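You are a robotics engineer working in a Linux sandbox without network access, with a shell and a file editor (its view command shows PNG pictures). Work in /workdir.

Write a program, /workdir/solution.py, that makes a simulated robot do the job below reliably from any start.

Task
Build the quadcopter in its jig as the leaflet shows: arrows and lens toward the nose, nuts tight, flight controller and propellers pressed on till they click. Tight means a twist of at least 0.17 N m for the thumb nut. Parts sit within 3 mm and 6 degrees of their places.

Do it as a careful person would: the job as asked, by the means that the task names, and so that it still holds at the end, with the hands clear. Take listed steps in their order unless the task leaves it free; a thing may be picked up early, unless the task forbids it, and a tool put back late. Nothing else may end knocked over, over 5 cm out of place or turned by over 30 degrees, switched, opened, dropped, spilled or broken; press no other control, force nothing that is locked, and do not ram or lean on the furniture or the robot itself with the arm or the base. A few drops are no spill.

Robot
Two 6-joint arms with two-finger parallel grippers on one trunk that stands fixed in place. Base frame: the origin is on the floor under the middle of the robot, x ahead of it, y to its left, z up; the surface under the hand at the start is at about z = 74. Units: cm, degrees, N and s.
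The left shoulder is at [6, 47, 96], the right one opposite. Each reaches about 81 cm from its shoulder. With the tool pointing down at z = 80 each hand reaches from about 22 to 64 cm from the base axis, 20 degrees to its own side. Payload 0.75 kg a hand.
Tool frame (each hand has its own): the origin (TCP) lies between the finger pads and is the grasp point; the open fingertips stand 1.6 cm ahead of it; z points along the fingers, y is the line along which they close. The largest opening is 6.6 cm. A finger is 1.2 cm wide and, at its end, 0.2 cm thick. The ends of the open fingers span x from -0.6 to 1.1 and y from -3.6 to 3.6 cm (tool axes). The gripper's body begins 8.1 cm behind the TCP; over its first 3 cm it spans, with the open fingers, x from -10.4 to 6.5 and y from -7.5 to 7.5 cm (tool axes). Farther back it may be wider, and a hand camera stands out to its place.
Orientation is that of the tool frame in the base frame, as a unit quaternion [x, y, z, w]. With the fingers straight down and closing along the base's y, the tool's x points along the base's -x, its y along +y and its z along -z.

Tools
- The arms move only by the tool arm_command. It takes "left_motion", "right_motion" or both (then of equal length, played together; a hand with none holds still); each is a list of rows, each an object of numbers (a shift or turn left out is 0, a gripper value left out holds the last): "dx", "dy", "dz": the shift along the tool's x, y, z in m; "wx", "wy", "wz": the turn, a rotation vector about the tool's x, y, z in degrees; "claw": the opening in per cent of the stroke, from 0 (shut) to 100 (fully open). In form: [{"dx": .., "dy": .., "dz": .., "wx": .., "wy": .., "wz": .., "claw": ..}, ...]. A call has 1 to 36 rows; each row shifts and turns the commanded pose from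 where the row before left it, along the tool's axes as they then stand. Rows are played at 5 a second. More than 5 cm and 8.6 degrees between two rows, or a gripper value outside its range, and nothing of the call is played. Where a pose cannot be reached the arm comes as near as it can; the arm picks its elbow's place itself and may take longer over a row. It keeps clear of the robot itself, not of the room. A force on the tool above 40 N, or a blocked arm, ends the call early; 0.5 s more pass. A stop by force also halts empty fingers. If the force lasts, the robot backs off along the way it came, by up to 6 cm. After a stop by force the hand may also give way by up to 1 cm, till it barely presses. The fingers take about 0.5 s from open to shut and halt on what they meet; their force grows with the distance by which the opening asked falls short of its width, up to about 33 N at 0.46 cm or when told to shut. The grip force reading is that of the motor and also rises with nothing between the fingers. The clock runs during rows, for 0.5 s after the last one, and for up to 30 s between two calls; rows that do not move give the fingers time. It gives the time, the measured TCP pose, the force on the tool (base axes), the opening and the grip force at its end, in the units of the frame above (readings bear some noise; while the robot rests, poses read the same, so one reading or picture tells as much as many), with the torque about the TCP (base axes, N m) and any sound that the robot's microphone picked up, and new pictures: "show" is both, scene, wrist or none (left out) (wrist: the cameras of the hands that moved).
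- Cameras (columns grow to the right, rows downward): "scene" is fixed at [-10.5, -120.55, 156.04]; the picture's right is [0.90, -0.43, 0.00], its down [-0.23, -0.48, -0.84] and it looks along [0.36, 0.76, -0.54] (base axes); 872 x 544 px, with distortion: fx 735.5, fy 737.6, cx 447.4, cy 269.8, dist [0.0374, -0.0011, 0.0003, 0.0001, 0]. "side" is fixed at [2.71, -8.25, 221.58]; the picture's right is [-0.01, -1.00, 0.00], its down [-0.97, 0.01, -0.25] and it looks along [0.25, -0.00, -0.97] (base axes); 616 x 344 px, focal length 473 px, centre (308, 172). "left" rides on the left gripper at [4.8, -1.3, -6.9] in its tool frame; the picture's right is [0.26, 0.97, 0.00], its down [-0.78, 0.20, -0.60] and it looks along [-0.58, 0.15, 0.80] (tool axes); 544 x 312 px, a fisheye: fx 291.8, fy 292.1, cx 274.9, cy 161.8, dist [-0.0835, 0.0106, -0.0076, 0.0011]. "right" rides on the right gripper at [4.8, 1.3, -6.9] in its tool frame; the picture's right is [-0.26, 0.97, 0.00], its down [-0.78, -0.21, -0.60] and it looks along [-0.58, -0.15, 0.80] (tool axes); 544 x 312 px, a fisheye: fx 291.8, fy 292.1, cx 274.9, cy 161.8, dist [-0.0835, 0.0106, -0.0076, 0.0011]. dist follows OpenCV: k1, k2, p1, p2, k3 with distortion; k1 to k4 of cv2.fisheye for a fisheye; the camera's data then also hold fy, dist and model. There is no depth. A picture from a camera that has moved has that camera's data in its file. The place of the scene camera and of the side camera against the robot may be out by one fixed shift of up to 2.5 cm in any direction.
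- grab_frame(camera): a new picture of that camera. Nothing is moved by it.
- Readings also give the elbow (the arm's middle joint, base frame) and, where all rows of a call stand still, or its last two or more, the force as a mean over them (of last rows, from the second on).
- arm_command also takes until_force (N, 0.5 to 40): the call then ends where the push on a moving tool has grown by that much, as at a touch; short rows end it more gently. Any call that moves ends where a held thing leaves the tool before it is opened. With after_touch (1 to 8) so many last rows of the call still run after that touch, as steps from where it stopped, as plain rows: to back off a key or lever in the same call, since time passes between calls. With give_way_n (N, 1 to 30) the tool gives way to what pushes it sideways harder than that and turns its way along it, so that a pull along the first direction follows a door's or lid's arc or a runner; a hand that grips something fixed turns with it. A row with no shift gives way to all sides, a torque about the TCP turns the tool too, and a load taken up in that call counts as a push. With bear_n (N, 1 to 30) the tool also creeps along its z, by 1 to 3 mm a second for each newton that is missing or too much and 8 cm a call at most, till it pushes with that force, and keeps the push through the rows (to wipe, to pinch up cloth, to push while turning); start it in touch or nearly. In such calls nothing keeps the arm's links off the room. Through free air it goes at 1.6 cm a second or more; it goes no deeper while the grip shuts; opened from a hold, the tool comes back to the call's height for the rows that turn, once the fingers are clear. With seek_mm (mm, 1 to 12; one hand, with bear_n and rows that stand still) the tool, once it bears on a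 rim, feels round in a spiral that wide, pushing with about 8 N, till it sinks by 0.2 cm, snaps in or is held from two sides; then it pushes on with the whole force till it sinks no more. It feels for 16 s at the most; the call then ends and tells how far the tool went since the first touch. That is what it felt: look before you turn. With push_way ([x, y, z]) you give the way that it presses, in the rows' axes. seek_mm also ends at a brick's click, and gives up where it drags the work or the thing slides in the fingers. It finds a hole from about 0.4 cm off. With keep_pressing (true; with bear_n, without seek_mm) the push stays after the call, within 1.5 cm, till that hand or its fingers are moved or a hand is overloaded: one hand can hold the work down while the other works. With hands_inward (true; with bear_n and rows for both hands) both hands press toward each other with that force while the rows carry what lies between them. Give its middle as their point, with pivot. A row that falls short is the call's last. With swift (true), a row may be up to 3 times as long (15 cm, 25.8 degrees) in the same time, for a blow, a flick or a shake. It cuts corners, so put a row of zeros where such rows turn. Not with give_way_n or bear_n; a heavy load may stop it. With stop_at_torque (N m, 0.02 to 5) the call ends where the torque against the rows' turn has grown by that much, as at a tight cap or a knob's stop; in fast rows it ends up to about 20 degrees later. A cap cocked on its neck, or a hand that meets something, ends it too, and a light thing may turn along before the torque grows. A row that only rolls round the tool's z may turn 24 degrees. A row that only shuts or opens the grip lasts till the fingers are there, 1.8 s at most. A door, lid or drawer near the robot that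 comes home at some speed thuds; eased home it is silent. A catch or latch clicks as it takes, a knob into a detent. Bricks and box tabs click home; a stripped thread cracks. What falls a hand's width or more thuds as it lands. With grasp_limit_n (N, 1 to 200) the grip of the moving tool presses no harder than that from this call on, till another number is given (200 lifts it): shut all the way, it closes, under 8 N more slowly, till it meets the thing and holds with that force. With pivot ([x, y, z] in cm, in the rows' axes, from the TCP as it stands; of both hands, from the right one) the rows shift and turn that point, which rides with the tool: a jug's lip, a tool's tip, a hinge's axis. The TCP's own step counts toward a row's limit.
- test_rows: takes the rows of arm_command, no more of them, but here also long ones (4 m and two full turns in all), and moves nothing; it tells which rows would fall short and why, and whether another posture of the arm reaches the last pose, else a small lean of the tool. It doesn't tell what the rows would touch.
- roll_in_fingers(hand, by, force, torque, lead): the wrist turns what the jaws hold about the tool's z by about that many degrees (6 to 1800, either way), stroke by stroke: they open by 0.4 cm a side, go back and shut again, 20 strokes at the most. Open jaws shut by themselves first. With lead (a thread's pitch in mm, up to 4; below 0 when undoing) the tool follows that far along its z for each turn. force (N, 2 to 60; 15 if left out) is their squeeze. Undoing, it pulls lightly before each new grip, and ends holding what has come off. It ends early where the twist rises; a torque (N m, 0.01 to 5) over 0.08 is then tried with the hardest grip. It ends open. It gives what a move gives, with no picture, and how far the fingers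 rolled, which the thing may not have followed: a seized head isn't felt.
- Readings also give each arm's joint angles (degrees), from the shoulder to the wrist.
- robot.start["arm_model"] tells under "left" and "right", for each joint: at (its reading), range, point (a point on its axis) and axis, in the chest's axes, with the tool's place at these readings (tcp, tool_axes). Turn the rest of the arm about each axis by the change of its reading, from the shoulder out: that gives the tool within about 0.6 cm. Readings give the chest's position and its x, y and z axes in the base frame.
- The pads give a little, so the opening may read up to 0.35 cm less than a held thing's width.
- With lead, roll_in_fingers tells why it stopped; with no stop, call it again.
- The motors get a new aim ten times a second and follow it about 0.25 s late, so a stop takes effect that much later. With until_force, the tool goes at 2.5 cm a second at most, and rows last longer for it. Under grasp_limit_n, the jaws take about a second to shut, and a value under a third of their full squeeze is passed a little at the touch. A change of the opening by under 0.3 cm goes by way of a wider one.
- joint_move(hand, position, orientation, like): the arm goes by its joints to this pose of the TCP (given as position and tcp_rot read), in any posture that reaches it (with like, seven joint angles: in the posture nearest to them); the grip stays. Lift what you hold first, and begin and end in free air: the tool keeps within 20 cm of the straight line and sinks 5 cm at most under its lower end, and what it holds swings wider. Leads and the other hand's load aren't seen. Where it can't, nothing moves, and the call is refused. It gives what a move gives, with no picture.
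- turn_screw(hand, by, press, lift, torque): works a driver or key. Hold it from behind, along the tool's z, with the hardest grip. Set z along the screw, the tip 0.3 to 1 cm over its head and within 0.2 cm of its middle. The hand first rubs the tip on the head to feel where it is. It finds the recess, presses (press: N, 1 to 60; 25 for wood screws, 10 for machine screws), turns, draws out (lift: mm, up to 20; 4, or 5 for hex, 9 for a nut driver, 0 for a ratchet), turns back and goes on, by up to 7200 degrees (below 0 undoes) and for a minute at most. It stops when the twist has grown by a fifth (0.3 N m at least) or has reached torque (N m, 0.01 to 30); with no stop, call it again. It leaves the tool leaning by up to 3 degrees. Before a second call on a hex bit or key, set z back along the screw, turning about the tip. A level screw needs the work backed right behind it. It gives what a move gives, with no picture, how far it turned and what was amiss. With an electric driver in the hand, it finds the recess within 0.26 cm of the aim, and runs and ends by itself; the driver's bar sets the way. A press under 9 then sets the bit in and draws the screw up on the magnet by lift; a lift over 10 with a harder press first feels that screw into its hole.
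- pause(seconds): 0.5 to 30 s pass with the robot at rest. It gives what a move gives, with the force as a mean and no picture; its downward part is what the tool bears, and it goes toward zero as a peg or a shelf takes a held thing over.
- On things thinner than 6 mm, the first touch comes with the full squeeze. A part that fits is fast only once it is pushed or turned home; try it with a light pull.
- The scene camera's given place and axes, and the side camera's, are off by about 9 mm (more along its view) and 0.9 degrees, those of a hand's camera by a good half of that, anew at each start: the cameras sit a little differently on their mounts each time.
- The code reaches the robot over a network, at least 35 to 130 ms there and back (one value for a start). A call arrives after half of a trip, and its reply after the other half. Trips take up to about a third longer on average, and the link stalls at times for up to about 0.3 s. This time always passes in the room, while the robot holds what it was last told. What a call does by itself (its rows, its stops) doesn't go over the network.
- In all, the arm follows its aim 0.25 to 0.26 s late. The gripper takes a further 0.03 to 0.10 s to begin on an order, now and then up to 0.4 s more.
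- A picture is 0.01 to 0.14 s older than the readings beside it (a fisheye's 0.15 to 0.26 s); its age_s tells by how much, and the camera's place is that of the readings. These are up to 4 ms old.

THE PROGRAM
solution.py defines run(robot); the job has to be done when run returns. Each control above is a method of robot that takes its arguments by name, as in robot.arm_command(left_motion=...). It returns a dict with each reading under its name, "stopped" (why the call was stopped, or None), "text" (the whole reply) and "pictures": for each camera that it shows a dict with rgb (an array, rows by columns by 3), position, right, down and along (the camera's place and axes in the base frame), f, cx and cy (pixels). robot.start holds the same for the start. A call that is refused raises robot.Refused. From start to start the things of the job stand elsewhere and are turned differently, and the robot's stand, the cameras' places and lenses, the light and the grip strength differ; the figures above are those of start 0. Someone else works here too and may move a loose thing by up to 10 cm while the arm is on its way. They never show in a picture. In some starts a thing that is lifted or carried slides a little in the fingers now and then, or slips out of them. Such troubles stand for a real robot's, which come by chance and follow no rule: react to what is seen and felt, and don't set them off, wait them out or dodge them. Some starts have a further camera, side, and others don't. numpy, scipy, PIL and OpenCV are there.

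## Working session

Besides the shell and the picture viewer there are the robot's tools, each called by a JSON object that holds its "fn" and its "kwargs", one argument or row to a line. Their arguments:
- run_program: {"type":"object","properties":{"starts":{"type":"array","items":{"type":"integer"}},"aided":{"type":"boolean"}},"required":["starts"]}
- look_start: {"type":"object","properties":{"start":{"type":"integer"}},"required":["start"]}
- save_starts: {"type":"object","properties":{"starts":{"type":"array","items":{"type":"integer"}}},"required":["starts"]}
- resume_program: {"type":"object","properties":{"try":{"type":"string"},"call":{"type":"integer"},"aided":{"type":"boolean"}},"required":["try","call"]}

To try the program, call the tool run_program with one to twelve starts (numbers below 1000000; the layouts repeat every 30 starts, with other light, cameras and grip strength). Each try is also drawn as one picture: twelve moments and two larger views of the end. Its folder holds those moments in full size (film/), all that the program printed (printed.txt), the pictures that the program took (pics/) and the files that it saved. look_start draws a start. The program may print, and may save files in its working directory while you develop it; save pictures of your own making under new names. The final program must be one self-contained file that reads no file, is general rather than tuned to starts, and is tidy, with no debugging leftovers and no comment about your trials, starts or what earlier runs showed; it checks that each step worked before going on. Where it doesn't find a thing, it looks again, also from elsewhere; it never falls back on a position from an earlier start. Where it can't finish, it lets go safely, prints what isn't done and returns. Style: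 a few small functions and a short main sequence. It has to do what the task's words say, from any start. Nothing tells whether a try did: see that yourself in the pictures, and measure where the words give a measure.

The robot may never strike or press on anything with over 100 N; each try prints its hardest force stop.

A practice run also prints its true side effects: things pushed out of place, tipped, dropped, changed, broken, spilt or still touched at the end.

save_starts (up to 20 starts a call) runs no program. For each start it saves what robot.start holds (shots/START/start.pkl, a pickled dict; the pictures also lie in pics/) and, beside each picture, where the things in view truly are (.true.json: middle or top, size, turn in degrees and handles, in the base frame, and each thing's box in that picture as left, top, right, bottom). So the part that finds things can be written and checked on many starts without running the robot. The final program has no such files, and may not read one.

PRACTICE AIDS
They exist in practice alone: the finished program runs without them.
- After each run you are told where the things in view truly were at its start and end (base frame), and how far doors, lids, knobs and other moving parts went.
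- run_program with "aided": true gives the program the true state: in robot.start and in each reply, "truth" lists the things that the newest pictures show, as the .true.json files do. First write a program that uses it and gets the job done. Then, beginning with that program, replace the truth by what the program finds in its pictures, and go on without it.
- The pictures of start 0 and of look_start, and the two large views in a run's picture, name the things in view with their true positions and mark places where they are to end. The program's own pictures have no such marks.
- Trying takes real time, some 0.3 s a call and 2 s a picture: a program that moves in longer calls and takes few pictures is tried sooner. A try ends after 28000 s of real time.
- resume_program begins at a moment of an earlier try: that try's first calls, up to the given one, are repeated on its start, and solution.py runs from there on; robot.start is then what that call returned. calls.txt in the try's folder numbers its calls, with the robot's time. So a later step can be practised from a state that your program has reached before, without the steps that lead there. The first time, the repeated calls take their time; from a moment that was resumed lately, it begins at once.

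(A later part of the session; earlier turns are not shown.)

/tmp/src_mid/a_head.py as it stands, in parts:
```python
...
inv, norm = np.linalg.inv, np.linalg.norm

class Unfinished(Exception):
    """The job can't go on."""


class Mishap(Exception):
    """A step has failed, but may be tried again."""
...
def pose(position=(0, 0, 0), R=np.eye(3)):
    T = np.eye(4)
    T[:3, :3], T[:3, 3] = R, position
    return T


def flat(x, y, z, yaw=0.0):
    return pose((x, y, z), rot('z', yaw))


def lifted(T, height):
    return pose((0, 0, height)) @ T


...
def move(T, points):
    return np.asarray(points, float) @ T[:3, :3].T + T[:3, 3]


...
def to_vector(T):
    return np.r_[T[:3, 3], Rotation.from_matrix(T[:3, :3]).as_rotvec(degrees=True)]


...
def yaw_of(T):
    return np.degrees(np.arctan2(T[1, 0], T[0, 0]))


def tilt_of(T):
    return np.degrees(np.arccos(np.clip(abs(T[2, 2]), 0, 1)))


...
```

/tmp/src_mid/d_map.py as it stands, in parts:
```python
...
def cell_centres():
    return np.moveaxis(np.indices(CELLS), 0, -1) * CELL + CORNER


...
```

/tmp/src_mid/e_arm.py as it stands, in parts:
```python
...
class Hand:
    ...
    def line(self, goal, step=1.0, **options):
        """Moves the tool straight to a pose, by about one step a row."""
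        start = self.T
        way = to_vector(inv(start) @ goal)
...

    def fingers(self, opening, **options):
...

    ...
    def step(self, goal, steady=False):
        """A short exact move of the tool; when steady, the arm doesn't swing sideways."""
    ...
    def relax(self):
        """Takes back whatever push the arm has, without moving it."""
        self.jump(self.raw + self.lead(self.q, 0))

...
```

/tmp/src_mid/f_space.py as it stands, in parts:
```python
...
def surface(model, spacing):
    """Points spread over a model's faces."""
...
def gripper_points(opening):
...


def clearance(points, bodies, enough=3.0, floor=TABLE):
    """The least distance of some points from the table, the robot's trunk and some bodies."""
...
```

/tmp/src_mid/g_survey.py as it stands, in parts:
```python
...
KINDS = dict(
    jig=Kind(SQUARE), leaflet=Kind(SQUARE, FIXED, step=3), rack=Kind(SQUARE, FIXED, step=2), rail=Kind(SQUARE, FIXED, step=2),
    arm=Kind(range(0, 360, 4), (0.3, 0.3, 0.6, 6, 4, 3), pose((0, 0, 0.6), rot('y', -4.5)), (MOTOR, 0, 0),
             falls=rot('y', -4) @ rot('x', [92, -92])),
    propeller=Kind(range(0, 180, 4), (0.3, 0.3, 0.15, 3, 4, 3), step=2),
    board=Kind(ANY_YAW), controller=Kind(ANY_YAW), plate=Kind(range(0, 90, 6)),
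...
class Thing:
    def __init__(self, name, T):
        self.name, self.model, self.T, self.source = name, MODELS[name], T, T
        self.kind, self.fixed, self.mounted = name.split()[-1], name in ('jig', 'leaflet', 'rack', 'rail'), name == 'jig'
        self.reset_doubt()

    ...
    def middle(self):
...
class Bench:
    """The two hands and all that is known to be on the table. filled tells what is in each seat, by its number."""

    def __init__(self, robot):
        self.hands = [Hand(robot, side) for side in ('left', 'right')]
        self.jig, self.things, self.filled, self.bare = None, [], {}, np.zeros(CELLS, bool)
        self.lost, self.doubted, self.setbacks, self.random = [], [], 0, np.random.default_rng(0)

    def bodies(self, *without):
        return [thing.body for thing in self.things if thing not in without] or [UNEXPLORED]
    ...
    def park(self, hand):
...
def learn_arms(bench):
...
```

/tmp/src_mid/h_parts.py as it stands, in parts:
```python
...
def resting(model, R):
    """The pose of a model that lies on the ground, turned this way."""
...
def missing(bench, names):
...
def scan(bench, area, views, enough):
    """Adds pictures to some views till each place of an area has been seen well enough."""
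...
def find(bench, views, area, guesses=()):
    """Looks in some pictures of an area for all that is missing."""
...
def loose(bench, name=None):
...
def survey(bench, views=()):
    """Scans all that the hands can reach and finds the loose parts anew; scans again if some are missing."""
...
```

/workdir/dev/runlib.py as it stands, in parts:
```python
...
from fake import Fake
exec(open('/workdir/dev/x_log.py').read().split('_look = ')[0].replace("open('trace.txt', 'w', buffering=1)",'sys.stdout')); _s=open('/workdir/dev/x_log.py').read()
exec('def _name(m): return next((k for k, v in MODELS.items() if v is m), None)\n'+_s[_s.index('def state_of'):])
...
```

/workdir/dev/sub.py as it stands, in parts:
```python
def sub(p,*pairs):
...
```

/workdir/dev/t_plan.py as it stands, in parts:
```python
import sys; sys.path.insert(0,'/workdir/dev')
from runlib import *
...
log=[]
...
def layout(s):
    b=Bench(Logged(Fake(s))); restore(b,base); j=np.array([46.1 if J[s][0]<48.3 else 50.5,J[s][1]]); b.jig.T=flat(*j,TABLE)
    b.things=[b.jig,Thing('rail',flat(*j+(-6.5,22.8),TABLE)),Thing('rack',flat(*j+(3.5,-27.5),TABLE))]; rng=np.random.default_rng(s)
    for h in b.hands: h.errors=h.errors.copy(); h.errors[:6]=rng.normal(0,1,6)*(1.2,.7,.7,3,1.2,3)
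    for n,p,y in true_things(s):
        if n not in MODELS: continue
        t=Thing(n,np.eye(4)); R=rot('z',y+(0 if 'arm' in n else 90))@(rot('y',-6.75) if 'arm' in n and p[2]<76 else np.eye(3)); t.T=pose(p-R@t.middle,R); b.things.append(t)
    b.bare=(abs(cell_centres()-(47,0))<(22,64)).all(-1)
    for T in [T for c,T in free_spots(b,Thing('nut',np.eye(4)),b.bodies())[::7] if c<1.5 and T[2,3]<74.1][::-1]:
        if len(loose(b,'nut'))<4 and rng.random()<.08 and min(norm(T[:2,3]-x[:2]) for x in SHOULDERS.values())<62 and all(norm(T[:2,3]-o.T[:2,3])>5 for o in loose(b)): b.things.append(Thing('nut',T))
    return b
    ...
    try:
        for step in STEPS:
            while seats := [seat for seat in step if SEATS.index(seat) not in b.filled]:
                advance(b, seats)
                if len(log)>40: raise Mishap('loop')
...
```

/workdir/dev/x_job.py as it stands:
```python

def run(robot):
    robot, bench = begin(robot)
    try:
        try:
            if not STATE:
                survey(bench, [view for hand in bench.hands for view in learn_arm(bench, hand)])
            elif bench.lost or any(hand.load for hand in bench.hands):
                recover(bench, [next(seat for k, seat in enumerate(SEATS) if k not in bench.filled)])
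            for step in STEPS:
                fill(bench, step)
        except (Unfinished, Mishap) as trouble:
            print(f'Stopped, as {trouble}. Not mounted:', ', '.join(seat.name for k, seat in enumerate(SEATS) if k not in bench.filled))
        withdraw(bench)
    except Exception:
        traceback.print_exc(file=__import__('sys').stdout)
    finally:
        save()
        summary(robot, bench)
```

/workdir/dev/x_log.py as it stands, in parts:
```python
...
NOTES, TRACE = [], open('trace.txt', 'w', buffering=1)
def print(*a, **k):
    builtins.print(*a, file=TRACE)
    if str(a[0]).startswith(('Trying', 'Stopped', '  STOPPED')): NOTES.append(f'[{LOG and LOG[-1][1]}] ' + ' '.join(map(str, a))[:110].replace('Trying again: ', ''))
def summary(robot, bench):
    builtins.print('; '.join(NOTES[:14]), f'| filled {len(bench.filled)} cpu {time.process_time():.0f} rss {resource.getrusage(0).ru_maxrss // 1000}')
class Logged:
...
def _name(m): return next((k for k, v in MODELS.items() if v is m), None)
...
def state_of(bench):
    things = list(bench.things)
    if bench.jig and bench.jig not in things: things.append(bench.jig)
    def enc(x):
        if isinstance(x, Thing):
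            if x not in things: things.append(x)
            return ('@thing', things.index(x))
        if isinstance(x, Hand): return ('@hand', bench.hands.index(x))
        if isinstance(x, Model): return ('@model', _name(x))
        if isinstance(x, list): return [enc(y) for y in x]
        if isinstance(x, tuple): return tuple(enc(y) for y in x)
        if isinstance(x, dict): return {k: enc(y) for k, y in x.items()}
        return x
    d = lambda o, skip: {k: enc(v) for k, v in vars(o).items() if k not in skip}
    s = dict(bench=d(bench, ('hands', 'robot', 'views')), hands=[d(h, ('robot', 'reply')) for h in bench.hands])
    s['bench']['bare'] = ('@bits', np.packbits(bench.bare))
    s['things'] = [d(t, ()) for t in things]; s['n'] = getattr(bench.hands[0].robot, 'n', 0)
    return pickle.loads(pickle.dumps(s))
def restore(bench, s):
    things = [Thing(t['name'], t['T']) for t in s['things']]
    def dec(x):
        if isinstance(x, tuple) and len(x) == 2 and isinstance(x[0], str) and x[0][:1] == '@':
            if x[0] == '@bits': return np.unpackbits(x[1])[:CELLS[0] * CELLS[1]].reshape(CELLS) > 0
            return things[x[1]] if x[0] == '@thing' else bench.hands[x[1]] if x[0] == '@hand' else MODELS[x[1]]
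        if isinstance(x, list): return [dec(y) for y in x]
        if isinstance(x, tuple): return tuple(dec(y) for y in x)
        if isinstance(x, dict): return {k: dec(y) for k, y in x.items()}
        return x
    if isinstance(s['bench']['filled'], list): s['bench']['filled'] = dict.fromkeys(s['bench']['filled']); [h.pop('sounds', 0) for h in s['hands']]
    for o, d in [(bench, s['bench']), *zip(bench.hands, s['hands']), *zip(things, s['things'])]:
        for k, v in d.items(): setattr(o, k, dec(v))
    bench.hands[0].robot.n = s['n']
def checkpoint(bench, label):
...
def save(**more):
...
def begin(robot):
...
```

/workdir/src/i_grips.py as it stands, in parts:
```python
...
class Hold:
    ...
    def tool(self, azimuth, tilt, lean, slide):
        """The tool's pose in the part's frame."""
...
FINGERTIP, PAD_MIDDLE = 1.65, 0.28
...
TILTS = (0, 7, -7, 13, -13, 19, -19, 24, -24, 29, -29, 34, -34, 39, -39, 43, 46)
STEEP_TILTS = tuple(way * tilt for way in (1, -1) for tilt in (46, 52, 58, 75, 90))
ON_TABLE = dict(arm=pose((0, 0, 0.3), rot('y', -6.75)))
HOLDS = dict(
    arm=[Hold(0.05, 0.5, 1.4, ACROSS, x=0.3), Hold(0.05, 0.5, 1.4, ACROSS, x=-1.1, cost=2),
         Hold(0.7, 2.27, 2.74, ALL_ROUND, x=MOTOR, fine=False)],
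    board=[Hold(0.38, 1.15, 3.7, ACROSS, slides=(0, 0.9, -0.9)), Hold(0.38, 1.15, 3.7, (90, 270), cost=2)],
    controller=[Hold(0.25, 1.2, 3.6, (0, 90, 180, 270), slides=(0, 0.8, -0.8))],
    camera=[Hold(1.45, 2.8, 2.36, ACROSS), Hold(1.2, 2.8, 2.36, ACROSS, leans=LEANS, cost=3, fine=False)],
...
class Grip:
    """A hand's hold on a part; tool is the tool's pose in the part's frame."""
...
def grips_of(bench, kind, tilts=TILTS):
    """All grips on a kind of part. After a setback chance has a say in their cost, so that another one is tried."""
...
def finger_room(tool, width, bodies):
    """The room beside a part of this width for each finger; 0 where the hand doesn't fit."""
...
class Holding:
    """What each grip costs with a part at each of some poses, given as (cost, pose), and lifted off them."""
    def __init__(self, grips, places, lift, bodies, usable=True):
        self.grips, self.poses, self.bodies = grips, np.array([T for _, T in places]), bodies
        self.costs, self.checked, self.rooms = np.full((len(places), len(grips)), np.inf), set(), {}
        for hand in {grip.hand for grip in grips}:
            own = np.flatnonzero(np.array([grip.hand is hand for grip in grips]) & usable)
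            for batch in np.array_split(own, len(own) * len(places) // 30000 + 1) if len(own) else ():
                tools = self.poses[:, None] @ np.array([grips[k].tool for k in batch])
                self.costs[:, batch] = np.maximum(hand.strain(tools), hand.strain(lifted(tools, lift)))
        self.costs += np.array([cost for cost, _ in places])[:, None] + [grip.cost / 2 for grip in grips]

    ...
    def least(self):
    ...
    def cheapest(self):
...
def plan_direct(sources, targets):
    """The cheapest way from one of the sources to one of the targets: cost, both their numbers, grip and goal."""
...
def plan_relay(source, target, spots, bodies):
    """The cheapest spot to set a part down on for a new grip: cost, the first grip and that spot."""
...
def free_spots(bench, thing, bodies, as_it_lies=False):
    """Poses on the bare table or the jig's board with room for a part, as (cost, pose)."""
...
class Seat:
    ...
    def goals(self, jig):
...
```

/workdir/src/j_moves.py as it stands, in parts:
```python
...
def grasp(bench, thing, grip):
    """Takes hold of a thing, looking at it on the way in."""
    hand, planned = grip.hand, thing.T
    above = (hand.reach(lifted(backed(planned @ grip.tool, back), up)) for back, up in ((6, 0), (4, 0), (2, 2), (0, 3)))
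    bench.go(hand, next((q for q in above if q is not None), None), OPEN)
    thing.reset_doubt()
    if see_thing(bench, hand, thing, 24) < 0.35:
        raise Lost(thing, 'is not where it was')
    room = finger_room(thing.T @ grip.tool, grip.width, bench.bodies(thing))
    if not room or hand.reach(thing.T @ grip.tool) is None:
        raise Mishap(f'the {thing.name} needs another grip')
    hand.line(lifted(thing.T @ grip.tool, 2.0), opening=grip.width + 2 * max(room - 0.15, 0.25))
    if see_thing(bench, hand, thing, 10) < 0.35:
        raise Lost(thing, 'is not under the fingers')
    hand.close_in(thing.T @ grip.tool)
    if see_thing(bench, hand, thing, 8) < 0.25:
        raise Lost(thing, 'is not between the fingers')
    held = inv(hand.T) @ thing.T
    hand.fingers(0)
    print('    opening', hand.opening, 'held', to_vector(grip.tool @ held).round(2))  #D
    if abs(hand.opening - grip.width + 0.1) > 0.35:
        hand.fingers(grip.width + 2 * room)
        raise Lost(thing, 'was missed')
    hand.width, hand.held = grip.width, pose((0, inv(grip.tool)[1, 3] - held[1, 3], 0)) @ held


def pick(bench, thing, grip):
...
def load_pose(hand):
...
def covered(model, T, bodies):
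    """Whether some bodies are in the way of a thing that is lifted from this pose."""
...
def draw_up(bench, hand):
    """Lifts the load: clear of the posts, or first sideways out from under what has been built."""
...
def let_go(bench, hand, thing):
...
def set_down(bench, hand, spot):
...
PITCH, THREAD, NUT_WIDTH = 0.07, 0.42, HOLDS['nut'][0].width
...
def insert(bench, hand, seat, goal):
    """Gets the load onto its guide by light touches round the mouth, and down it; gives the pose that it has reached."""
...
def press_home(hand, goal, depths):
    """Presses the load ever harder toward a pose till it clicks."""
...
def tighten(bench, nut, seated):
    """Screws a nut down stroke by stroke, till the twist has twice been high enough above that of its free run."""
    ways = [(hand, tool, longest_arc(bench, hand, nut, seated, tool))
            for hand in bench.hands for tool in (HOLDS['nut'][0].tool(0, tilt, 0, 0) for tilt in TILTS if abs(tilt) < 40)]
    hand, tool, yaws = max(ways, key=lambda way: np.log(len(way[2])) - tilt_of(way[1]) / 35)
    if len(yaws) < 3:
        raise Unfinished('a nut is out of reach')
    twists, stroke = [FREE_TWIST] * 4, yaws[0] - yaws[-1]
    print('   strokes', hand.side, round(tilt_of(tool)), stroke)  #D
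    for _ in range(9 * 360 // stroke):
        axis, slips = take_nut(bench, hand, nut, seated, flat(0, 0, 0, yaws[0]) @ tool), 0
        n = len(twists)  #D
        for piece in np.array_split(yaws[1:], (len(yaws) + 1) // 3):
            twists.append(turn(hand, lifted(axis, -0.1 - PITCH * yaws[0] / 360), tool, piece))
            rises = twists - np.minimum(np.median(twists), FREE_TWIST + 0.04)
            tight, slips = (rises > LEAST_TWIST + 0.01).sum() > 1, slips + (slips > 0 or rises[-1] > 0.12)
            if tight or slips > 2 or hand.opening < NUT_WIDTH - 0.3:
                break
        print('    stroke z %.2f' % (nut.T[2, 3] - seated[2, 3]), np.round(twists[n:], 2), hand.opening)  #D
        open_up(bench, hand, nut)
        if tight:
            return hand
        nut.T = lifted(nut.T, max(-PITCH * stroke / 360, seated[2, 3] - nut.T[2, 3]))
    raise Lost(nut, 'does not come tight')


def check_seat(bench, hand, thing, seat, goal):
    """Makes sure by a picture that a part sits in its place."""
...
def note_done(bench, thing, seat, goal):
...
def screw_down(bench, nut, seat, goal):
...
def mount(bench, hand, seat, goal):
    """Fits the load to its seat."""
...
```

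```bash
cd /workdir; python3 dev/ins.py 026 2>&1 | fold -w 220; cat runs/026_start*/trace.txt | grep "^   check" | awk '{k=($2=="nut"||$2=="spacer"||$2=="camera")?$2:$3; print k}' | sort | uniq -c;  cat runs/026_start*/trace.txt | grep "^   check.*\(prop\|controller\)" | cut -c1-100
```

```text
arm: 31t0:.01/2 32t0:-.02/1 32t0:.01/1 32t7:-.08/1x2 32t7:-.12/1 33t0:.11/1x5 33t19:-.03/2 33t24:.04/2 33t7:-.13/2x3 34t0:-.15/1 34t0:-.09/2x5 34t0:.02/1 34t7:.02/1x5 35t0:.19/1 35t0:.10/2x48 35t0:.02/1x48 35t0:-.08/1x48
 35t0:-.09/2x48 35t19:.03/1 35t0:.01/1x2 39t0:-.02/1x7 39t13:.06/1 39t19:.04/1 39t43:.10/1x2 43t24:.12/1 43t29:.07/2x3 43t7:-.05/1x3 43t19:.03/2x2 50t7:-.04/1 50t7:-.25/2x5 50t19:.00/1x3 50t0:.03/2x2 52t7:.07/1x2 52t13:-
.05/2 52t24:.03/1 52t39:.04/2 55t7:-.07/2x7 55t24:.02/1x2 55t0:.11/1x3 55t19:-.01/1 57t19:-.01/1 57t7:.02/1x3 57t39:.03/2x4 57t19:.01/2 59t7:.05/2x2 59t0:.02/1 59t19:.07/1x3 59t24:.07/2
board: 32t0:-.01/1x4 33t7:.02/1 34t7:-.04/2 39t7:.04/2 43t7:-.04/1 50t7:.02/1x3 52t19:.03/1 55t7:-.02/1 57t19:.02/2x3 59t7:-.04/2x2
controller: 32t0:.07/0>.35 33t19:-.01/1x3>.38 34t0:.07/1>.36 39t7:.05/2>.38 43t0:.03/2x3>.35 50t7:.04/1x8>.36 52t34:-.01/1x48>-.00 52t19:.04/2>.33 55t7:.05/2>.37 57t19:.06/2x5>.34 59t7:.01/1>.36
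camera: 32t29:.07/2 33t7:.23/1x2 34t7:.24/2x4 39t0:.08/1 43t0:.02/1 50t7:.22/1 52t19:.18/2 55t0:.11/2 57t7:.12/2 59t0:.22/2x3
spacer: 32t39:-.00/2x6 32t46:-.01/2x5 32t0:-.08/1 32t0:-.07/1 33t0:.12/2x2 33t7:-.05/2 33t19:-.05/2 33t29:-.04/3x2 34t19:.07/2 34t24:.06/2x2 34t39:.01/2 34t29:.05/1x2 39t24:.04/1x5 39t29:-.14/2x10 39t34:-.22/3x3 39t39:-.
00/2x2 43t0:.07/1x3 43t7:.10/1 43t7:.07/1x2 43t13:.10/1x2 50t0:-.02/1 50t7:.74/2x5 50t7:-.07/2x5 50t13:.03/2x3 52t7:.07/2 52t13:.01/2 52t19:.02/2 52t24:.00/2x5 55t0:-.00/1 55t7:-.01/1 55t7:.03/2 55t13:-.04/1x4 57t7:.08/2
x2 57t19:.04/2 57t19:.08/2x8 57t24:.09/2 59t0:.06/0 59t7:-.05/1 59t7:.07/1 59t19:.01/1
plate: 32t46:-.02/2 33t13:.03/1x2 34t29:.02/1 39t34:.02/1 43t7:.02/1x2 50t7:-.00/1x2 52t24:.02/1x2 55t7:.01/1 57t13:-.02/3x2 59t7:.04/2x3
nut: 32t0:-.08/1>.23 32t29:-.07/1>.22 32t39:-.08/2>.24 32t0:-.03/1>.23 33t7:.00/1>.26 33t13:.16/3x48>-.04 33t0:-.65/4x48>.06 33t0:-.15/1x48>-.02 33t0:-.22/2x48>-.44 39t13:-.16/2x11>.17 39t24:-.03/1x4>.24 39t34:-.02/3>.23
 39t34:-.07/2>.22 43t0:.03/1>.23 43t7:-.03/2x2>.25 43t7:.01/1>.23 43t13:-.01/1>.21 50t0:-.01/1x2>.26 50t7:.01/1>.22 50t7:.11/1x9>.23 50t13:-.05/0x5>.23 52t7:.05/1>.22 52t13:-.04/1x2>.25 52t24:-.06/2>.23 52t34:.14/2x10>.2
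3 55t0:-.05/1>.27 55t7:-.03/1x2>.23 55t7:-.03/1>.22 55t13:-.03/1>.26 57t0:.01/1x3>.25 57t13:-.02/1>.23 57t13:-.02/2>.23 57t24:.04/2x2>.20 59t0:.02/1x2>.25 59t7:.00/0x2>.24 59t7:-.05/1>.25 59t19:.13/1>.23
propeller: 32t19:-.19/2x10>.93 32t13:-.14/3>.92 32t46:.00/2x21>.98 32t24:-.14/2>.95 43t0:-.28/2>.97 43t0:-.16/2x2>.93 43t39:-.06/1x48>-.00 43t43:-.02/2x10>.89 43t13:-.18/2x2>.95 50t0:-.29/2>.96 50t7:-.20/1>.96 50t19:-.21
/2x8>.96 50t24:-.22/1>.96 52t13:-.27/2>.96 52t19:-.12/3x48>-.14 52t19:-.18/3x5>.97 52t24:-.12/1x8>.88 52t0:-.28/2x10>.93 55t7:-.12/1x13>.95 55t19:-.13/1x2>.99 55t29:-.16/1>.98 55t0:-.22/2x2>.96 57t0:-.24/2>.96 57t0:-.16/
2>.94 57t19:-.11/2x5>.89 57t29:-.14/1x10>.95 59t0:-.27/2>.95 59t0:-.26/2>.91 59t24:-.25/2x20>.92 59t7:-.16/1x10>.95
     44 arm
     10 board
     10 camera
     10 controller
     32 nut
     10 plate
     28 propeller
     40 spacer
   check flight controller 0.95 360 [ 0.04 -0.01  0.01 -0.57 -0.1  -0.27]
   check white propeller 0.85 189 [-0.07 -0.03  0.2   0.83 -0.37  0.08]
   check white propeller 0.79 143 [ 0.06  0.02  0.08 -0.21  0.29  0.88]
   check orange propeller 0.86 120 [ 0.    0.01  0.06 -0.37 -0.34  0.99]
   check orange propeller 0.77 345 [-0.04 -0.01  0.19 -0.1   0.12 -0.08]
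   check flight controller 0.95 342 [ 0.02  0.04  0.06 -0.64 -0.33  0.62]
   check flight controller 0.93 312 [ 0.02 -0.01  0.03 -0.16 -0.43 -0.3 ]
   check flight controller 0.91 354 [ 0.02  0.01  0.04 -0.61 -0.38 -0.41]
   check flight controller 0.9 342 [ 0.03 -0.14  0.    0.11 -0.64 -0.07]
   check white propeller 0.82 193 [-0.03  0.03  0.21  0.24 -0.5   0.57]
   check orange propeller 0.83 267 [-0.03 -0.04  0.14  0.53 -0.2   0.05]
   check white propeller 0.75 160 [ 0.01  0.02  0.12 -0.11  0.27 -0.46]
   check orange propeller 0.69 222 [-0.03  0.01  0.12 -0.37 -0.47 -0.02]
   check flight controller 0.96 358 [0.02 0.   0.02 0.3  0.26 0.47]
   check white propeller 0.79 175 [-0.02  0.03  0.23  0.41 -0.93 -0.09]
   check orange propeller 0.71 204 [-0.02 -0.03  0.12 -0.16 -0.62  0.41]
   check white propeller 0.8 163 [-0.06 -0.03  0.19  0.63 -0.5  -0.14]
   check orange propeller 0.85 337 [ 0.04 -0.02  0.27  0.36  0.24 -0.2 ]
   check flight controller 0.96 290 [-0.02 -0.    0.01 -0.14 -0.08 -0.17]
   check orange propeller 0.8 234 [-0.02 -0.03  0.15  0.2  -0.23 -0.45]
   check white propeller 0.83 177 [ 0.07  0.04  0.21 -0.72  0.48 -0.02]
   check orange propeller 0.72 191 [-0.01  0.02  0.06 -0.15 -0.42  0.57]
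   check white propeller 0.83 179 [ 0.08 -0.01  0.18  0.24 -0.18  1.16]
   check flight controller 0.87 379 [ 0.    0.11  0.02  0.53  0.13 -0.41]
   check orange propeller 0.64 200 [ 0.   -0.03  0.15 -0.65 -0.81  0.42]
   check white propeller 0.84 184 [-0.1  -0.02  0.25  0.41  0.18 -0.05]
   check orange propeller 0.83 306 [-0.01 -0.07  0.24  0.27  0.21 -0.29]
   check white propeller 0.83 184 [ 0.09  0.03  0.16  0.02 -0.14  1.27]
   check flight controller 0.93 328 [-0.06  0.07  0.02  0.15  0.18 -0.37]
   check white propeller 0.82 203 [ 0.    0.05  0.2  -0.17 -0.14  0.49]
   check orange propeller 0.57 247 [ 0.04  0.01  0.21 -0.13  0.22 -0.03]
   check orange propeller 0.73 220 [ 0.03 -0.02  0.13  0.19  0.39 -0.03]
   check white propeller 0.77 157 [ 0.03  0.02  0.21 -0.44  0.64  0.4 ]
   check flight controller 0.83 323 [-0.02  0.    0.04  0.04 -1.11  0.06]
   check white propeller 0.84 177 [-0.04  0.08  0.2  -0.07 -0.53  0.58]
   check orange propeller 0.85 257 [-0.07 -0.05  0.17  0.4  -0.35 -0.15]
   check white propeller 0.78 162 [ 0.06  0.04  0.15 -0.6   0.62 -0.12]
   check orange propeller 0.73 256 [-0.09  0.03  0.2  -0.36 -0.52  0.66]
```

```bash
cd /workdir; cat > src/k_job.py <<'EOF'


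# ---------------------------------------------------------------- the job

def taking(bench, grips, thing, coming=(), usable=True):
    return Holding(grips, [(0, thing.T)], 3, [*bench.bodies(thing), *coming], usable)


def seating(bench, grips, seat):
    return Holding(grips, seat.goals(bench.jig.T), seat.entry + 1.5, bench.bodies(*loose(bench)), [grip.fine for grip in grips])


def relay(bench, thing, seats, coming=()):
    """Moves a part to a free spot from which it can go straight to one of some seats; tells whether there is one.

    A toppled part that can't be stood up as it lies is first laid another way round.
    """
    grips = grips_of(bench, thing.kind, TILTS + STEEP_TILTS * int(thing.toppled))
    bodies = [*bench.bodies(thing), *coming]
    source, spots = taking(bench, grips, thing), free_spots(bench, thing, bodies)

    def plans():
        for seat in (seat for seat in seats if seat.name == thing.name):
            yield plan_relay(source, seating(bench, grips, seat), spots, bodies)
        if thing.toppled and spots:
            yield plan_relay(source, Holding(grips, spots[::11], 4, bodies), free_spots(bench, thing, bodies, True)[::5], bodies)

    for cost, grip, spot in plans():
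        if cost < np.inf:
            print('  relay', thing.name, thing.T[:2, 3].round(1), round(cost, 1), grip.hand.side, round(tilt_of(thing.T @ grip.tool)), to_vector(spot).round(1))  #D
            pick(bench, thing, grip)
            set_down(bench, grip.hand, spot)
            return True
    return False


def bring_out(bench):
    """Moves a part that the growing quadcopter would cover or hem in; tells whether there was one."""
    coming = [(MODELS[seat.name], bench.jig.T @ seat.T) for seat in SEATS]
    for thing in (thing for thing in loose(bench) if thing.kind != 'arm'):
        grips = grips_of(bench, thing.kind)
        now, later = taking(bench, grips, thing).cheapest(), taking(bench, grips, thing, coming).cheapest()
        if (later > max(now + 1, 5) or covered(*thing.body, coming)) and relay(bench, thing, SEATS, coming):
            return True
    return False


def in_the_way(bench, thing, grip, goal):
    """The loose parts that a part at its goal would cover, or that it or the hand on it would meet."""
    points = np.r_[move(goal, surface(thing.model, 0.7)), move(goal @ grip.tool, gripper_points(grip.width + 1))]
    return [other for other in loose(bench) if other is not thing
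            and (clearance(points, [other.body], 1, 0) < 0.5 or covered(*other.body, [(thing.model, goal)]))]


def finish_begun(bench, seats):
    """Fastens a part that a mishap has left on its seat; tells whether there was one."""
    for seat in seats:
        goal = bench.jig.T @ seat.T
        for thing in loose(bench, seat.name):
            on_seat = norm((thing.T - lifted(goal, THREAD / 2))[:3, 3]) < 0.6 and tilt_of(thing.T) < 6
            if on_seat and thing.kind == 'nut':
                screw_down(bench, thing, seat, goal)
                return True
            if on_seat and seat.carrier and (len(seat.turns) > 1 or abs(yaw_of(inv(goal) @ thing.T)) < 6):
                note_done(bench, thing, seat, goal @ flat(0, 0, 0, yaw_of(inv(goal) @ thing.T)))
                thing.doubted = True
                return True
    return False


def advance(bench, seats):
    """Makes the next move toward filling some seats."""
    if finish_begun(bench, seats) or (not bench.filled and bring_out(bench)):
        return
    grips, plans = grips_of(bench, seats[0].name.split()[-1]), []
    for name in dict.fromkeys(seat.name for seat in seats if loose(bench, seat.name)):
        things, own = loose(bench, name), [seat for seat in seats if seat.name == name]
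        cost, i, j, grip, goal = plan_direct([taking(bench, grips, thing, usable=not thing.toppled) for thing in things],
                                             [seating(bench, grips, seat) for seat in own])
        plans.append((cost, things[i], own[j], grip, goal))
    if not plans:
        bench.setbacks += 2
        raise Mishap(f'no {seats[0].name} is to be seen')
    cost, thing, seat, grip, goal = min(plans, key=lambda plan: plan[0])
    if cost == np.inf:
        if not any(relay(bench, thing, seats) for thing in loose(bench) if thing.name in {seat.name for seat in seats}):
            raise Mishap(f'no way was found to bring a {seat.name} to its place')
        return
    if any(relay(bench, other, SEATS, [(thing.model, goal)]) for other in in_the_way(bench, thing, grip, goal)):
        return
    print('  mount', thing.name, thing.T[:2, 3].round(1), round(cost, 1), grip.hand.side, round(tilt_of(grip.tool)), to_vector(inv(bench.jig.T) @ goal).round(1))  #D
    pick(bench, thing, grip)
    mount(bench, grip.hand, seat, goal)


def doubted_seats(bench):
    """The seats whose parts may have popped loose: those near where a pop was heard, or else all that click."""
    clicked = [thing for seat, thing in bench.filled.items() if seat.carrier]
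    for hand in bench.hands:
        while hand.pops:
            place = hand.pops.pop()
            for thing in [thing for thing in clicked if norm(thing.T[:2, 3] - place) < 3] or clicked:
                thing.doubted = True
    return [seat for seat, thing in bench.filled.items() if thing.doubted]


def press_again(bench, seat):
    """Presses a part onto its carrier once more. If it doesn't click, it was still fast."""
    thing = bench.filled[seat]
    goal, grips = thing.T, grips_of(bench, thing.kind)
    options = taking(bench, grips, thing, usable=[grip.fine for grip in grips])
    if options.cheapest() == np.inf:
        print(f'A pop was heard, but the {thing.name} is out of reach and was not pressed again.')
        thing.doubted = False
        return
    grip = grips[options.least.argmin()]
    print('  again', thing.name, grip.hand.side, round(tilt_of(grip.tool))); NOTES.append('again')  #D
    grasp(bench, thing, grip)
    grip.hand.clicked = False
    press_home(grip.hand, load_pose(grip.hand), (0.4, 0.8, 1.2))
    thing.doubted = False
    let_go(bench, grip.hand, thing)
    check_seat(bench, grip.hand, thing, seat, goal)


def put_aside(bench, hand):
    """Sets the load down on the handiest free spot, or else where it came from."""
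    thing = hand.load
    draw_up(bench, hand)
    bodies = bench.bodies(thing)
    spots = Holding([Grip(hand, inv(hand.held), hand.width)], [*free_spots(bench, thing, bodies), (20, thing.source)], 4, bodies)
    set_down(bench, hand, spots.poses[spots.costs.argmin()] if spots.cheapest() < np.inf else thing.source)


def free_hands(bench):
    """Leaves both hands empty and above the work."""
    for hand in bench.hands:
        if hand.load:
            put_aside(bench, hand)
        elif hand.T[2, 3] < TABLE + 11:
            hand.relax()
            hand.fingers(hand.opening + 0.7)
            hand.line(lifted(hand.T, 5))


def find_again(bench, thing):
    """Looks for a lost part round its last place and on the open seats."""
    away = norm(cell_centres() - thing.middle[:2], axis=2)
    views, yaws = [], len(KINDS[thing.kind].yaws)
    guesses = [Thing(thing.name, T) for T in [thing.T] + [
        lifted(goal, THREAD / 2) for seat in SEATS if seat.name == thing.name and seat not in bench.filled
        for _, goal in seat.goals(bench.jig.T)[:min(yaws, 12)]]]
    guesses[0].doubt = np.diag(np.square([0.4, 0.4, 0.4, 5, 5, 6]))
    scan(bench, (away < 11) & (cell_centres()[..., 0] > 24), views, 1.8)
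    find(bench, views, away < 17, guesses)


def open_seats(bench):
    """The empty seats of the leaflet's first unfinished step."""
    return next((seats for step in STEPS if (seats := [seat for seat in step if seat not in bench.filled])), [])


def recover(bench):
    """Gets ready to go on after a mishap."""
    free_hands(bench)
    while bench.lost:
        find_again(bench, bench.lost[-1])
        bench.lost.pop()
    needed = {seat.name for seat in open_seats(bench)}
    if bench.things and (bench.setbacks % 4 == 0 or needed & set(missing(bench, PARTS))):
        survey(bench)


def note_mishap(bench, mishap):
    print('Trying again:', mishap)
    if isinstance(mishap, Lost) and mishap.thing in bench.things:
        bench.things.remove(mishap.thing)
        bench.filled = {seat: thing for seat, thing in bench.filled.items() if thing is not mishap.thing}
        bench.lost.append(mishap.thing)
    bench.setbacks += 1
    checkpoint(bench, f'MISHAP {mishap}')  #D
    if not isinstance(mishap, Mishap): traceback.print_exc(file=TRACE)  #D


def build(bench):
    """Fills the seats in the leaflet's order, and gets over mishaps on the way."""
    troubled = False
    for _ in range(MOST_MOVES):
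        try:
            if troubled:
                recover(bench)
            troubled = False
            if not bench.things:
                survey(bench, learn_arms(bench))
            checkpoint(bench, f'ready {len(bench.filled)}')  #D
            if seats := doubted_seats(bench):
                press_again(bench, seats[0])
            elif seats := open_seats(bench):
                advance(bench, seats)
            else:
                return
        except bench.troubles as mishap:
            note_mishap(bench, mishap)
            troubled = True
            if bench.setbacks > MOST_SETBACKS:
                return


def withdraw(bench):
    for _ in range(3):
        try:
            free_hands(bench)
            for hand in sorted(bench.hands, key=lambda hand: hand.parked):
                bench.park(hand)
            return
        except bench.troubles as mishap:
            print('Trying again:', mishap)


def run(robot):
    bench = Bench(robot)
    try:
        build(bench)
    finally:
        withdraw(bench)
    undone = [seat.name for seat in SEATS if seat not in bench.filled or seat in doubted_seats(bench)]
    print('Not done: ' + ', '.join(undone) if undone else 'The quadcopter is built.')
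EOF
cat > /tmp/e2.py <<'EOF'
import sys; sys.path.insert(0,'/workdir/dev')
from sub import *
sub('src/k_job.py','the job\n\ndef taking','the job\n\nMOST_MOVES, MOST_SETBACKS = 80, 11\n\n\ndef taking')
sub('src/a_head.py','''class Unfinished(Exception):
    """The job can't go on."""


''','')
sub('src/g_survey.py',"raise Unfinished","raise Mishap",
"        self.lost, self.doubted, self.setbacks, self.random = [], [], 0, np.random.default_rng(0)\n",
"        self.lost, self.setbacks, self.random = [], 0, np.random.default_rng(0)\n        self.troubles = Mishap, robot.Refused, ValueError, ArithmeticError\n",
"filled tells what is in each seat, by its number.","filled tells what is in each seat.",
"MODELS[name], T, T\n","MODELS[name], T, T\n        self.doubted = False\n")
sub('src/j_moves.py',"raise Unfinished","raise Mishap")
sub('dev/x_log.py',"        if isinstance(x, Model): return ('@model', _name(x))\n","        if isinstance(x, Model): return ('@model', _name(x))\n        if isinstance(x, Seat): return ('@seat', SEATS.index(x))\n",
"{k: enc(y) for k, y in x.items()}","{enc(k): enc(y) for k, y in x.items()}","{k: dec(y) for k, y in x.items()}","{dec(k): dec(y) for k, y in x.items()}",
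"('hands', 'robot', 'views')","('hands', 'robot', 'views', 'troubles')",
"            return things[x[1]] if","            if x[0] == '@seat': return SEATS[x[1]]\n            return things[x[1]] if",
"s['bench']['filled'] = dict.fromkeys(s['bench']['filled']);","s['bench']['filled'] = {('@seat', k): ('@thing', min((j for j, t in enumerate(s['things']) if t['mounted'] and t['name'] == SEATS[k].name), key=lambda j: norm((s['things'][j]['T'] - s['things'][s['bench']['jig'][1]]['T'] @ SEATS[k].T)[:3, 3]))) for k in s['bench']['filled']};",
"startswith(('Trying', 'Stopped', '  STOPPED'))","startswith(('Trying', 'Not done', 'A pop'))","NOTES[:14]","NOTES[:18]")
open('/workdir/dev/x_job.py','w').write('''
def run(robot):
    robot, bench = begin(robot)
    try:
        build(bench)
        withdraw(bench)
        print('Not done:', len([seat.name for seat in SEATS if seat not in bench.filled or seat in doubted_seats(bench)]))
    except Exception:
        traceback.print_exc(file=__import__('sys').stdout)
    finally:
        save()
        summary(robot, bench)
''')
sub('dev/t_plan.py','''        for step in STEPS:
            while seats := [seat for seat in step if SEATS.index(seat) not in b.filled]:
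''','''        if 1:
            while seats := open_seats(b):
''',"b.jig.T=flat(*j,TABLE)","b.jig.T=flat(*j,TABLE); b.filled={}")
EOF
python3 /tmp/e2.py; python3 dev/build.py dev/x_log.py dev/x_job.py; python3 -m pyflakes solution.py 2>&1 | head; cat dev/lib.py | head -20; ls /tmp/found0.pkl; (time python3 dev/t_plan.py 1 2 ) 2>&1 | tail
```

```text
python3.13: No module named pyflakes
import sys,pickle,glob,time; sys.path.insert(0,'/workdir/dev')
for _f in sorted(glob.glob('/workdir/src/*.py')): exec(compile(open(_f).read(),_f,'exec'))
from mont import mont
np.set_printoptions(suppress=True,linewidth=200,precision=3)
def finger_mask(rgbs):
    m=np.max([r.max(2) for r in rgbs],0)<95
    m=cv2.morphologyEx(m.astype(np.uint8),cv2.MORPH_CLOSE,np.ones((7,7)))
    return cv2.dilate(m,np.ones((9,9)))>0
def draw(view,outlines,sc=2,crop=None,size=None):
    im=cv2.resize(np.clip(view.rgb,0,255).astype(np.uint8)[...,::-1],None,fx=sc,fy=sc,interpolation=cv2.INTER_CUBIC)
    for o in outlines:
        if not len(o.points): continue
        off,q=o.matches(2)
        for p,d,w in zip(o.pixels,off,q):
            cv2.circle(im,tuple(np.rint(((p+.5)*sc-.5)*16).astype(int).tolist()),14,(0,255,0) if w>.2 and abs(d)<1 else (255,0,255),-1,cv2.LINE_AA,4)
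    if crop is not None:
        c=np.clip(np.array(crop[:2]),crop[2],np.array([544,312])-crop[2]); x,y=((c-crop[2])*sc).astype(int); w=int(2*crop[2]*sc); im=im[y:y+w,x:x+w]
    return im[::-1,::-1].copy()
def dimfit(build,p0,views,Ts,fixed=(),iters=5,sig=0.3,spread=(1,1,1,5,5,5),reach=(4,3,2,2,2,2,2,2),others=None):
    p=dict(p0); names=[k for k in p if k not in fixed]; Ts=list(Ts); T0=list(Ts)
/tmp/found0.pkl
1 [50.5 12.2] R:toppla(1,0) R:whipro(14,21) R:orapro(13,24) R:oraarm(2,7) R:powboa(2,0) R:flicon(1,0) R:camcam(1,0) M:spaspa(11,46) R:spaspa(1,0) nl0/270 nl0/270 nl13/135 nl0/270 18
2 [50.5 12.8] R:powboa(1,0) R:orapro(14,24) R:oraarm(2,0) R:flicon(10,46) M:spaspa(14,46) R:spaspa(12,46) R:spaspa(1,0) M:toppla(14,46) nl0/270 nl0/270 nl0/270 nl7/120 M:whipro(11,13) R:orapro(20,21) 16

real	0m34.207s
user	0m33.612s
sys	0m0.748s
```

```bash
cd /workdir; (python3 dev/t_plan.py 0 3 4 5 6 7 8 9 10 11 12 13 14 15 > /tmp/p1 2>&1 & python3 dev/t_plan.py 16 17 18 19 20 21 22 23 24 25 26 27 28 29 > /tmp/p2 2>&1; wait); cat /tmp/p1 /tmp/p2 | sed 's/nl0\/270//g;s/nr0\/270//g'
```

```text
0 [46.1 -7.8] R:whipro(9,13) R:oraarm(1,7) R:silarm(2,7)   nr7/120  R:orapro(12,23) 15
3 [46.1  2. ] R:flicon(4,0) R:silarm(5,0)  nl13/135 nr7/120 nr19/90 11
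4 [46.1  7.2] R:orapro(7,0) R:silarm(1,0) R:camcam(7,9)   nl13/135 FAIL no nut is to be seen 11
5 [46.1  7.2] R:orapro(7,7) R:orapro(5,0) R:flicon(1,0) R:oraarm(2,7) R:powboa(4,0) R:camcam(22,48)    nl13/135 R:whipro(14,39) 18
6 [46.1  2. ] R:toppla(4,0) R:orapro(7,0) R:oraarm(4,7) R:silarm(9,7) R:silarm(6,7)  nl13/135 nr7/120 nr19/90 14
7 [46.1  6.8] R:whipro(14,34) R:powboa(4,0)    nl13/120 11
8 [46.1  7.2] R:powboa(4,0)    nl13/135 R:orapro(23,33) 10
9 [50.5  7. ] R:oraarm(4,0) R:silarm(12,7) R:silarm(12,7) M:silarm(10,43) R:powboa(3,0) R:flicon(2,0) R:camcam(3,13)  nl13/135 nl7/120 nl24/90 14
10 [ 46.1 -12.8] R:nutnut(2,7) M:silarm(9,24) R:oraarm(5,26) R:silarm(1,7)     13
11 [46.1 -3. ] R:whipro(4,0) R:silarm(6,0) R:silarm(7,7)  nr7/120 nr19/90 nr7/135 12
12 [46.1  2. ] R:orapro(7,0) R:whipro(18,21) R:silarm(7,7) R:silarm(6,0)  nl13/135 nr7/120 nr19/90 15
13 [50.5 -8.4] R:orapro(14,34) R:flicon(7,34) R:silarm(4,7) R:silarm(3,7)  nr7/165 nr7/135 nr19/90 R:orapro(34,47) R:whipro(16,16) 14
14 [46.1 -8.2] R:powboa(4,0) R:silarm(2,7) R:silarm(2,0)    nr7/135 11
15 [46.1 14.8] R:orapro(9,0) R:flicon(6,29) R:spaspa(2,7) M:toppla(11,46)     15
16 [46.1  2. ] R:nutnut(3,0) R:silarm(9,0) R:silarm(6,7)  nl13/135 nr7/120 nr19/90 R:whipro(9,9) 15
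17 [46.1  6.8] R:camcam(4,19) R:flicon(7,34) R:oraarm(3,0)    nl13/120 M:orapro(14,43) 15
18 [46.1 -3. ] R:whipro(4,0) M:silarm(12,24) R:oraarm(8,7) R:silarm(2,0)  nr13/135 nr7/135 nl24/90 11
19 [46.1  2. ] R:orapro(22,26) R:whipro(5,0) R:oraarm(4,7) R:silarm(7,0)  nl13/135 nr7/120 nr19/90 R:orapro(12,16) 17
20 [46.1  0.2] R:orapro(3,0) R:whipro(8,0) R:oraarm(6,7) R:silarm(5,7) R:silarm(5,0) R:camcam(2,7)   nl19/120 nr13/90 15
21 [46.1  7. ] R:orapro(19,24)    nl13/135 M:orapro(15,34) R:whipro(17,46) 11
22 [50.5  1.8] R:spaspa(12,39) R:whipro(4,0) R:silarm(10,7) R:oraarm(7,7) R:silarm(7,7) R:powboa(6,0) nl7/120 nr24/120 nl24/90 nr34/90 12
23 [46.1  2.8] R:whipro(6,7) R:silarm(11,0) R:oraarm(4,7) R:silarm(6,0) R:camcam(4,19) nl13/135 nl7/135 nl24/90  16
24 [46.1 -3. ] R:spaspa(12,43) R:silarm(7,13) R:oraarm(8,7) R:silarm(4,7)  nr7/120 nr19/90 nr7/135 R:orapro(8,9) R:orapro(13,23) 18
25 [46.1 -2.6] R:orapro(3,0) R:whipro(25,47) R:silarm(11,7) R:silarm(5,7) R:flicon(6,19)  nl13/135 nr13/135 nl24/90 R:whipro(14,39) 18
26 [46.1 11.8] R:whipro(6,19) R:flicon(1,0) R:camcam(1,0)     M:orapro(11,43) R:orapro(9,11) 22
27 [50.5 -3. ] R:toppla(4,0) R:whipro(6,0) R:silarm(6,0) R:oraarm(10,7) R:silarm(11,34) nr7/165 nr19/90 nr19/90 nr29/75 12
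28 [46.1  7.2] R:whipro(12,24) R:powboa(4,0) R:camcam(2,7)   nl13/135  R:whipro(14,26) 14
29 [46.1 -2.8] R:camcam(1,0) R:flicon(11,39) R:oraarm(8,0) R:silarm(4,7) R:silarm(4,0)  nr7/135 nr13/135 nl24/90 R:orapro(12,17) 18
```

```bash
cd /workdir; cat > dev/t_topple.py <<'EOF'
import sys; sys.path.insert(0,'/workdir/dev')
import t_plan; from t_plan import *
lib.print=lambda *a: log.append(f'({a[3]:.0f},t{a[5]})')
rng=np.random.default_rng(1)
for name in sys.argv[1:]:
  kind=name.split()[-1]
  for R in KINDS[kind].falls:
    for k in range(4):
        b=layout(8); t=loose(b,name)[0]; log.clear(); t0=time.time()
        sp=free_spots(b,t,b.bodies(t)); p=sp[rng.integers(len(sp))][1]
        t.T=flat(*p[:3,3],0)@flat(0,0,-p[2,3]+TABLE+(BOARD if p[2,3]>74.7 else 0),yaw_of(p) if kind=='arm' else rng.uniform(0,360))@resting(t.model,R); s=t.T[:3,3].round(0)
        for n in range(3):
            ok=relay(b,t,SEATS)
            if not ok or not t.toppled: break
        print(name,round(tilt_of(pose(R=R))),s,ok,*log,round(time.time()-t0),flush=True)
EOF
(python3 dev/t_topple.py spacer 'silver arm' > /tmp/p1 2>&1 & python3 dev/t_topple.py nut camera > /tmp/p2 2>&1; wait); cat /tmp/p1 /tmp/p2
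```

```text
spacer 90 [ 42. -24.  75.] True (10,t38) 3
spacer 90 [ 58. -28.  75.] False 3
spacer 90 [ 64. -24.  75.] True (26,t15) (9,t44) 155
spacer 90 [36.  0. 75.] True (22,t32) (9,t44) 398
silver arm 88 [66. 26. 75.] False 1
silver arm 88 [56. 28. 75.] True (9,t46) 1
silver arm 88 [64.  8. 75.] False 1
silver arm 88 [40. 34. 75.] True (9,t46) 1
silver arm 88 [64.  8. 75.] False 1
silver arm 88 [ 40. -20.  75.] True (12,t47) 1
silver arm 88 [ 56. -10.  75.] False 1
silver arm 88 [ 32. -28.  75.] True (11,t46) 1
nut 48 [ 42. -12.  74.] True (3,t36) 3
nut 48 [58. 28. 74.] True (4,t30) 3
nut 48 [64. 10. 74.] True (1,t48) 3
nut 48 [36.  4. 75.] True (2,t42) 3
nut 90 [66.  4. 75.] False 3
nut 90 [64. 34. 75.] True (11,t38) 3
nut 90 [ 58. -28.  75.] True (7,t51) 2
nut 90 [32. 38. 75.] True (20,t35) (7,t51) 106
camera 90 [62. 16. 75.] False 1
camera 90 [64.  8. 75.] True (10,t44) 1
camera 90 [44. 22. 75.] True (20,t32) 7
camera 90 [54. 26. 75.] True (16,t44) 6
```

```bash
cd /workdir; cat > /tmp/e3.py <<'EOF'
import sys; sys.path.insert(0,'/workdir/dev')
from sub import *
sub('src/i_grips.py','''                self.costs[:, batch] = np.maximum(hand.strain(tools), hand.strain(lifted(tools, lift)))
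''','''                upward, widths = tools[..., 2, :], np.array([grips[k].width for k in batch])
                tips = upward @ (0.4, 0, FINGERTIP, 1) - abs(upward[..., 0]) * 0.48 - abs(upward[..., 1]) * (widths / 2 + 0.25)
                strain = np.maximum(hand.strain(tools), hand.strain(lifted(tools, lift)))
                self.costs[:, batch] = np.where((upward[..., 2] < -0.55) & (tips > TABLE - 0.15), strain, np.inf)
''')
EOF
python3 /tmp/e3.py; cat > /tmp/t1.py <<'EOF'
import sys; sys.path.insert(0,'/workdir/dev')
import t_plan; from t_plan import *
b=layout(8)
for name in ['spacer','nut','silver arm','camera']:
  kind=name.split()[-1]
  for R in KINDS[kind].falls:
    T=flat(50,0,TABLE)@resting(MODELS[name],R); out=[]
    for i,h in enumerate(HOLDS[kind]):
        for az,tilt,lean,sl in itertools.product(h.azimuths,TILTS+STEEP_TILTS,h.leans[:1],h.slides[:1]):
            W=T@h.tool(az,tilt,lean,sl)
            if W[2,2]<-.55 and abs(W[2,1])<.1 and az<180: out.append(f'{i}:{az}/{tilt}(w{tilt_of(W):.0f} z{min(move(W,[(-.08,0,1.65),(.88,0,1.65)])[:,2])-TABLE:.2f} r{finger_room(W,h.width,[])} up{finger_room(flat(50,0,TABLE)@ON_TABLE.get(kind,np.eye(4))@h.tool(az,tilt,lean,sl),h.width,[])})')
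    print(name,*out)
EOF
python3 /tmp/t1.py
```

```text
spacer 0:0/34(w56 z0.05 r0.0 up1.0) 0:0/39(w51 z0.03 r0.0 up1.0) 0:0/43(w47 z0.02 r0.0 up1.0) 0:0/46(w44 z0.01 r0.45 up1.0) 0:0/46(w44 z0.01 r0.45 up1.0) 0:0/52(w38 z0.01 r0.45 up1.0) 0:0/58(w32 z0.00 r0.45 up1.0) 0:0/75(w15 z0.04 r1.0 up0.0) 0:0/90(w0 z0.12 r1.0 up0.0)
nut 0:0/0(w48 z0.50 r0.0 up1.0) 0:0/7(w41 z0.52 r1.0 up1.0) 0:0/-7(w55 z0.55 r0.0 up1.0) 0:0/13(w35 z0.55 r1.0 up1.0) 0:0/19(w29 z0.58 r1.0 up1.0) 0:0/24(w24 z0.60 r1.0 up1.0) 0:0/29(w19 z0.63 r1.0 up1.0) 0:0/34(w14 z0.66 r1.0 up1.0) 0:0/39(w9 z0.69 r1.0 up1.0) 0:0/43(w5 z0.71 r1.0 up1.0) 0:0/46(w2 z0.73 r1.0 up1.0) 0:0/46(w2 z0.73 r1.0 up1.0) 0:0/52(w4 z0.69 r1.0 up1.0) 0:0/58(w10 z0.63 r1.0 up0.0) 0:0/75(w27 z0.46 r1.0 up0.0) 0:0/90(w42 z0.33 r1.0 up0.0)
nut 0:0/34(w56 z0.42 r0.0 up1.0) 0:0/39(w51 z0.40 r0.0 up1.0) 0:0/43(w47 z0.39 r0.0 up1.0) 0:0/46(w44 z0.38 r1.0 up1.0) 0:0/46(w44 z0.38 r1.0 up1.0) 0:0/52(w38 z0.36 r1.0 up1.0) 0:0/58(w32 z0.36 r1.0 up0.0) 0:0/75(w15 z0.39 r1.0 up0.0) 0:0/90(w0 z0.46 r1.0 up0.0)
silver arm 2:90/-39(w53 z0.52 r1.0 up1.0) 2:90/-46(w46 z0.50 r1.0 up1.0) 2:90/-52(w40 z0.49 r1.0 up0.0) 2:90/-58(w34 z0.49 r1.0 up0.0) 2:90/-75(w17 z0.56 r1.0 up0.0) 2:90/-90(w4 z0.69 r1.0 up0.0)
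silver arm 2:90/39(w53 z0.71 r0.0 up1.0) 2:90/43(w49 z0.68 r0.0 up1.0) 2:90/46(w46 z0.66 r1.0 up1.0) 2:90/46(w46 z0.66 r1.0 up1.0) 2:90/52(w40 z0.64 r1.0 up1.0) 2:90/58(w34 z0.62 r1.0 up1.0) 2:90/75(w17 z0.62 r1.0 up0.0) 2:90/90(w4 z0.69 r1.0 up0.0)
camera 0:0/34(w56 z0.30 r0.0 up1.0) 0:0/39(w51 z0.28 r0.0 up1.0) 0:0/43(w47 z0.26 r0.0 up1.0) 0:0/46(w44 z0.24 r1.0 up1.0) 0:0/46(w44 z0.24 r1.0 up1.0) 0:0/52(w38 z0.23 r1.0 up1.0) 0:0/58(w32 z0.22 r1.0 up1.0) 0:0/75(w15 z0.23 r1.0 up0.0) 0:0/90(w0 z0.30 r1.0 up0.0) 1:0/34(w56 z0.23 r0.0 up1.0) 1:0/39(w51 z0.20 r0.0 up1.0) 1:0/43(w47 z0.17 r0.0 up1.0) 1:0/46(w44 z0.15 r1.0 up1.0) 1:0/46(w44 z0.15 r1.0 up1.0) 1:0/52(w38 z0.13 r1.0 up1.0) 1:0/58(w32 z0.11 r1.0 up0.0) 1:0/75(w15 z0.11 r1.0 up0.0) 1:0/90(w0 z0.18 r1.0 up0.0)
```

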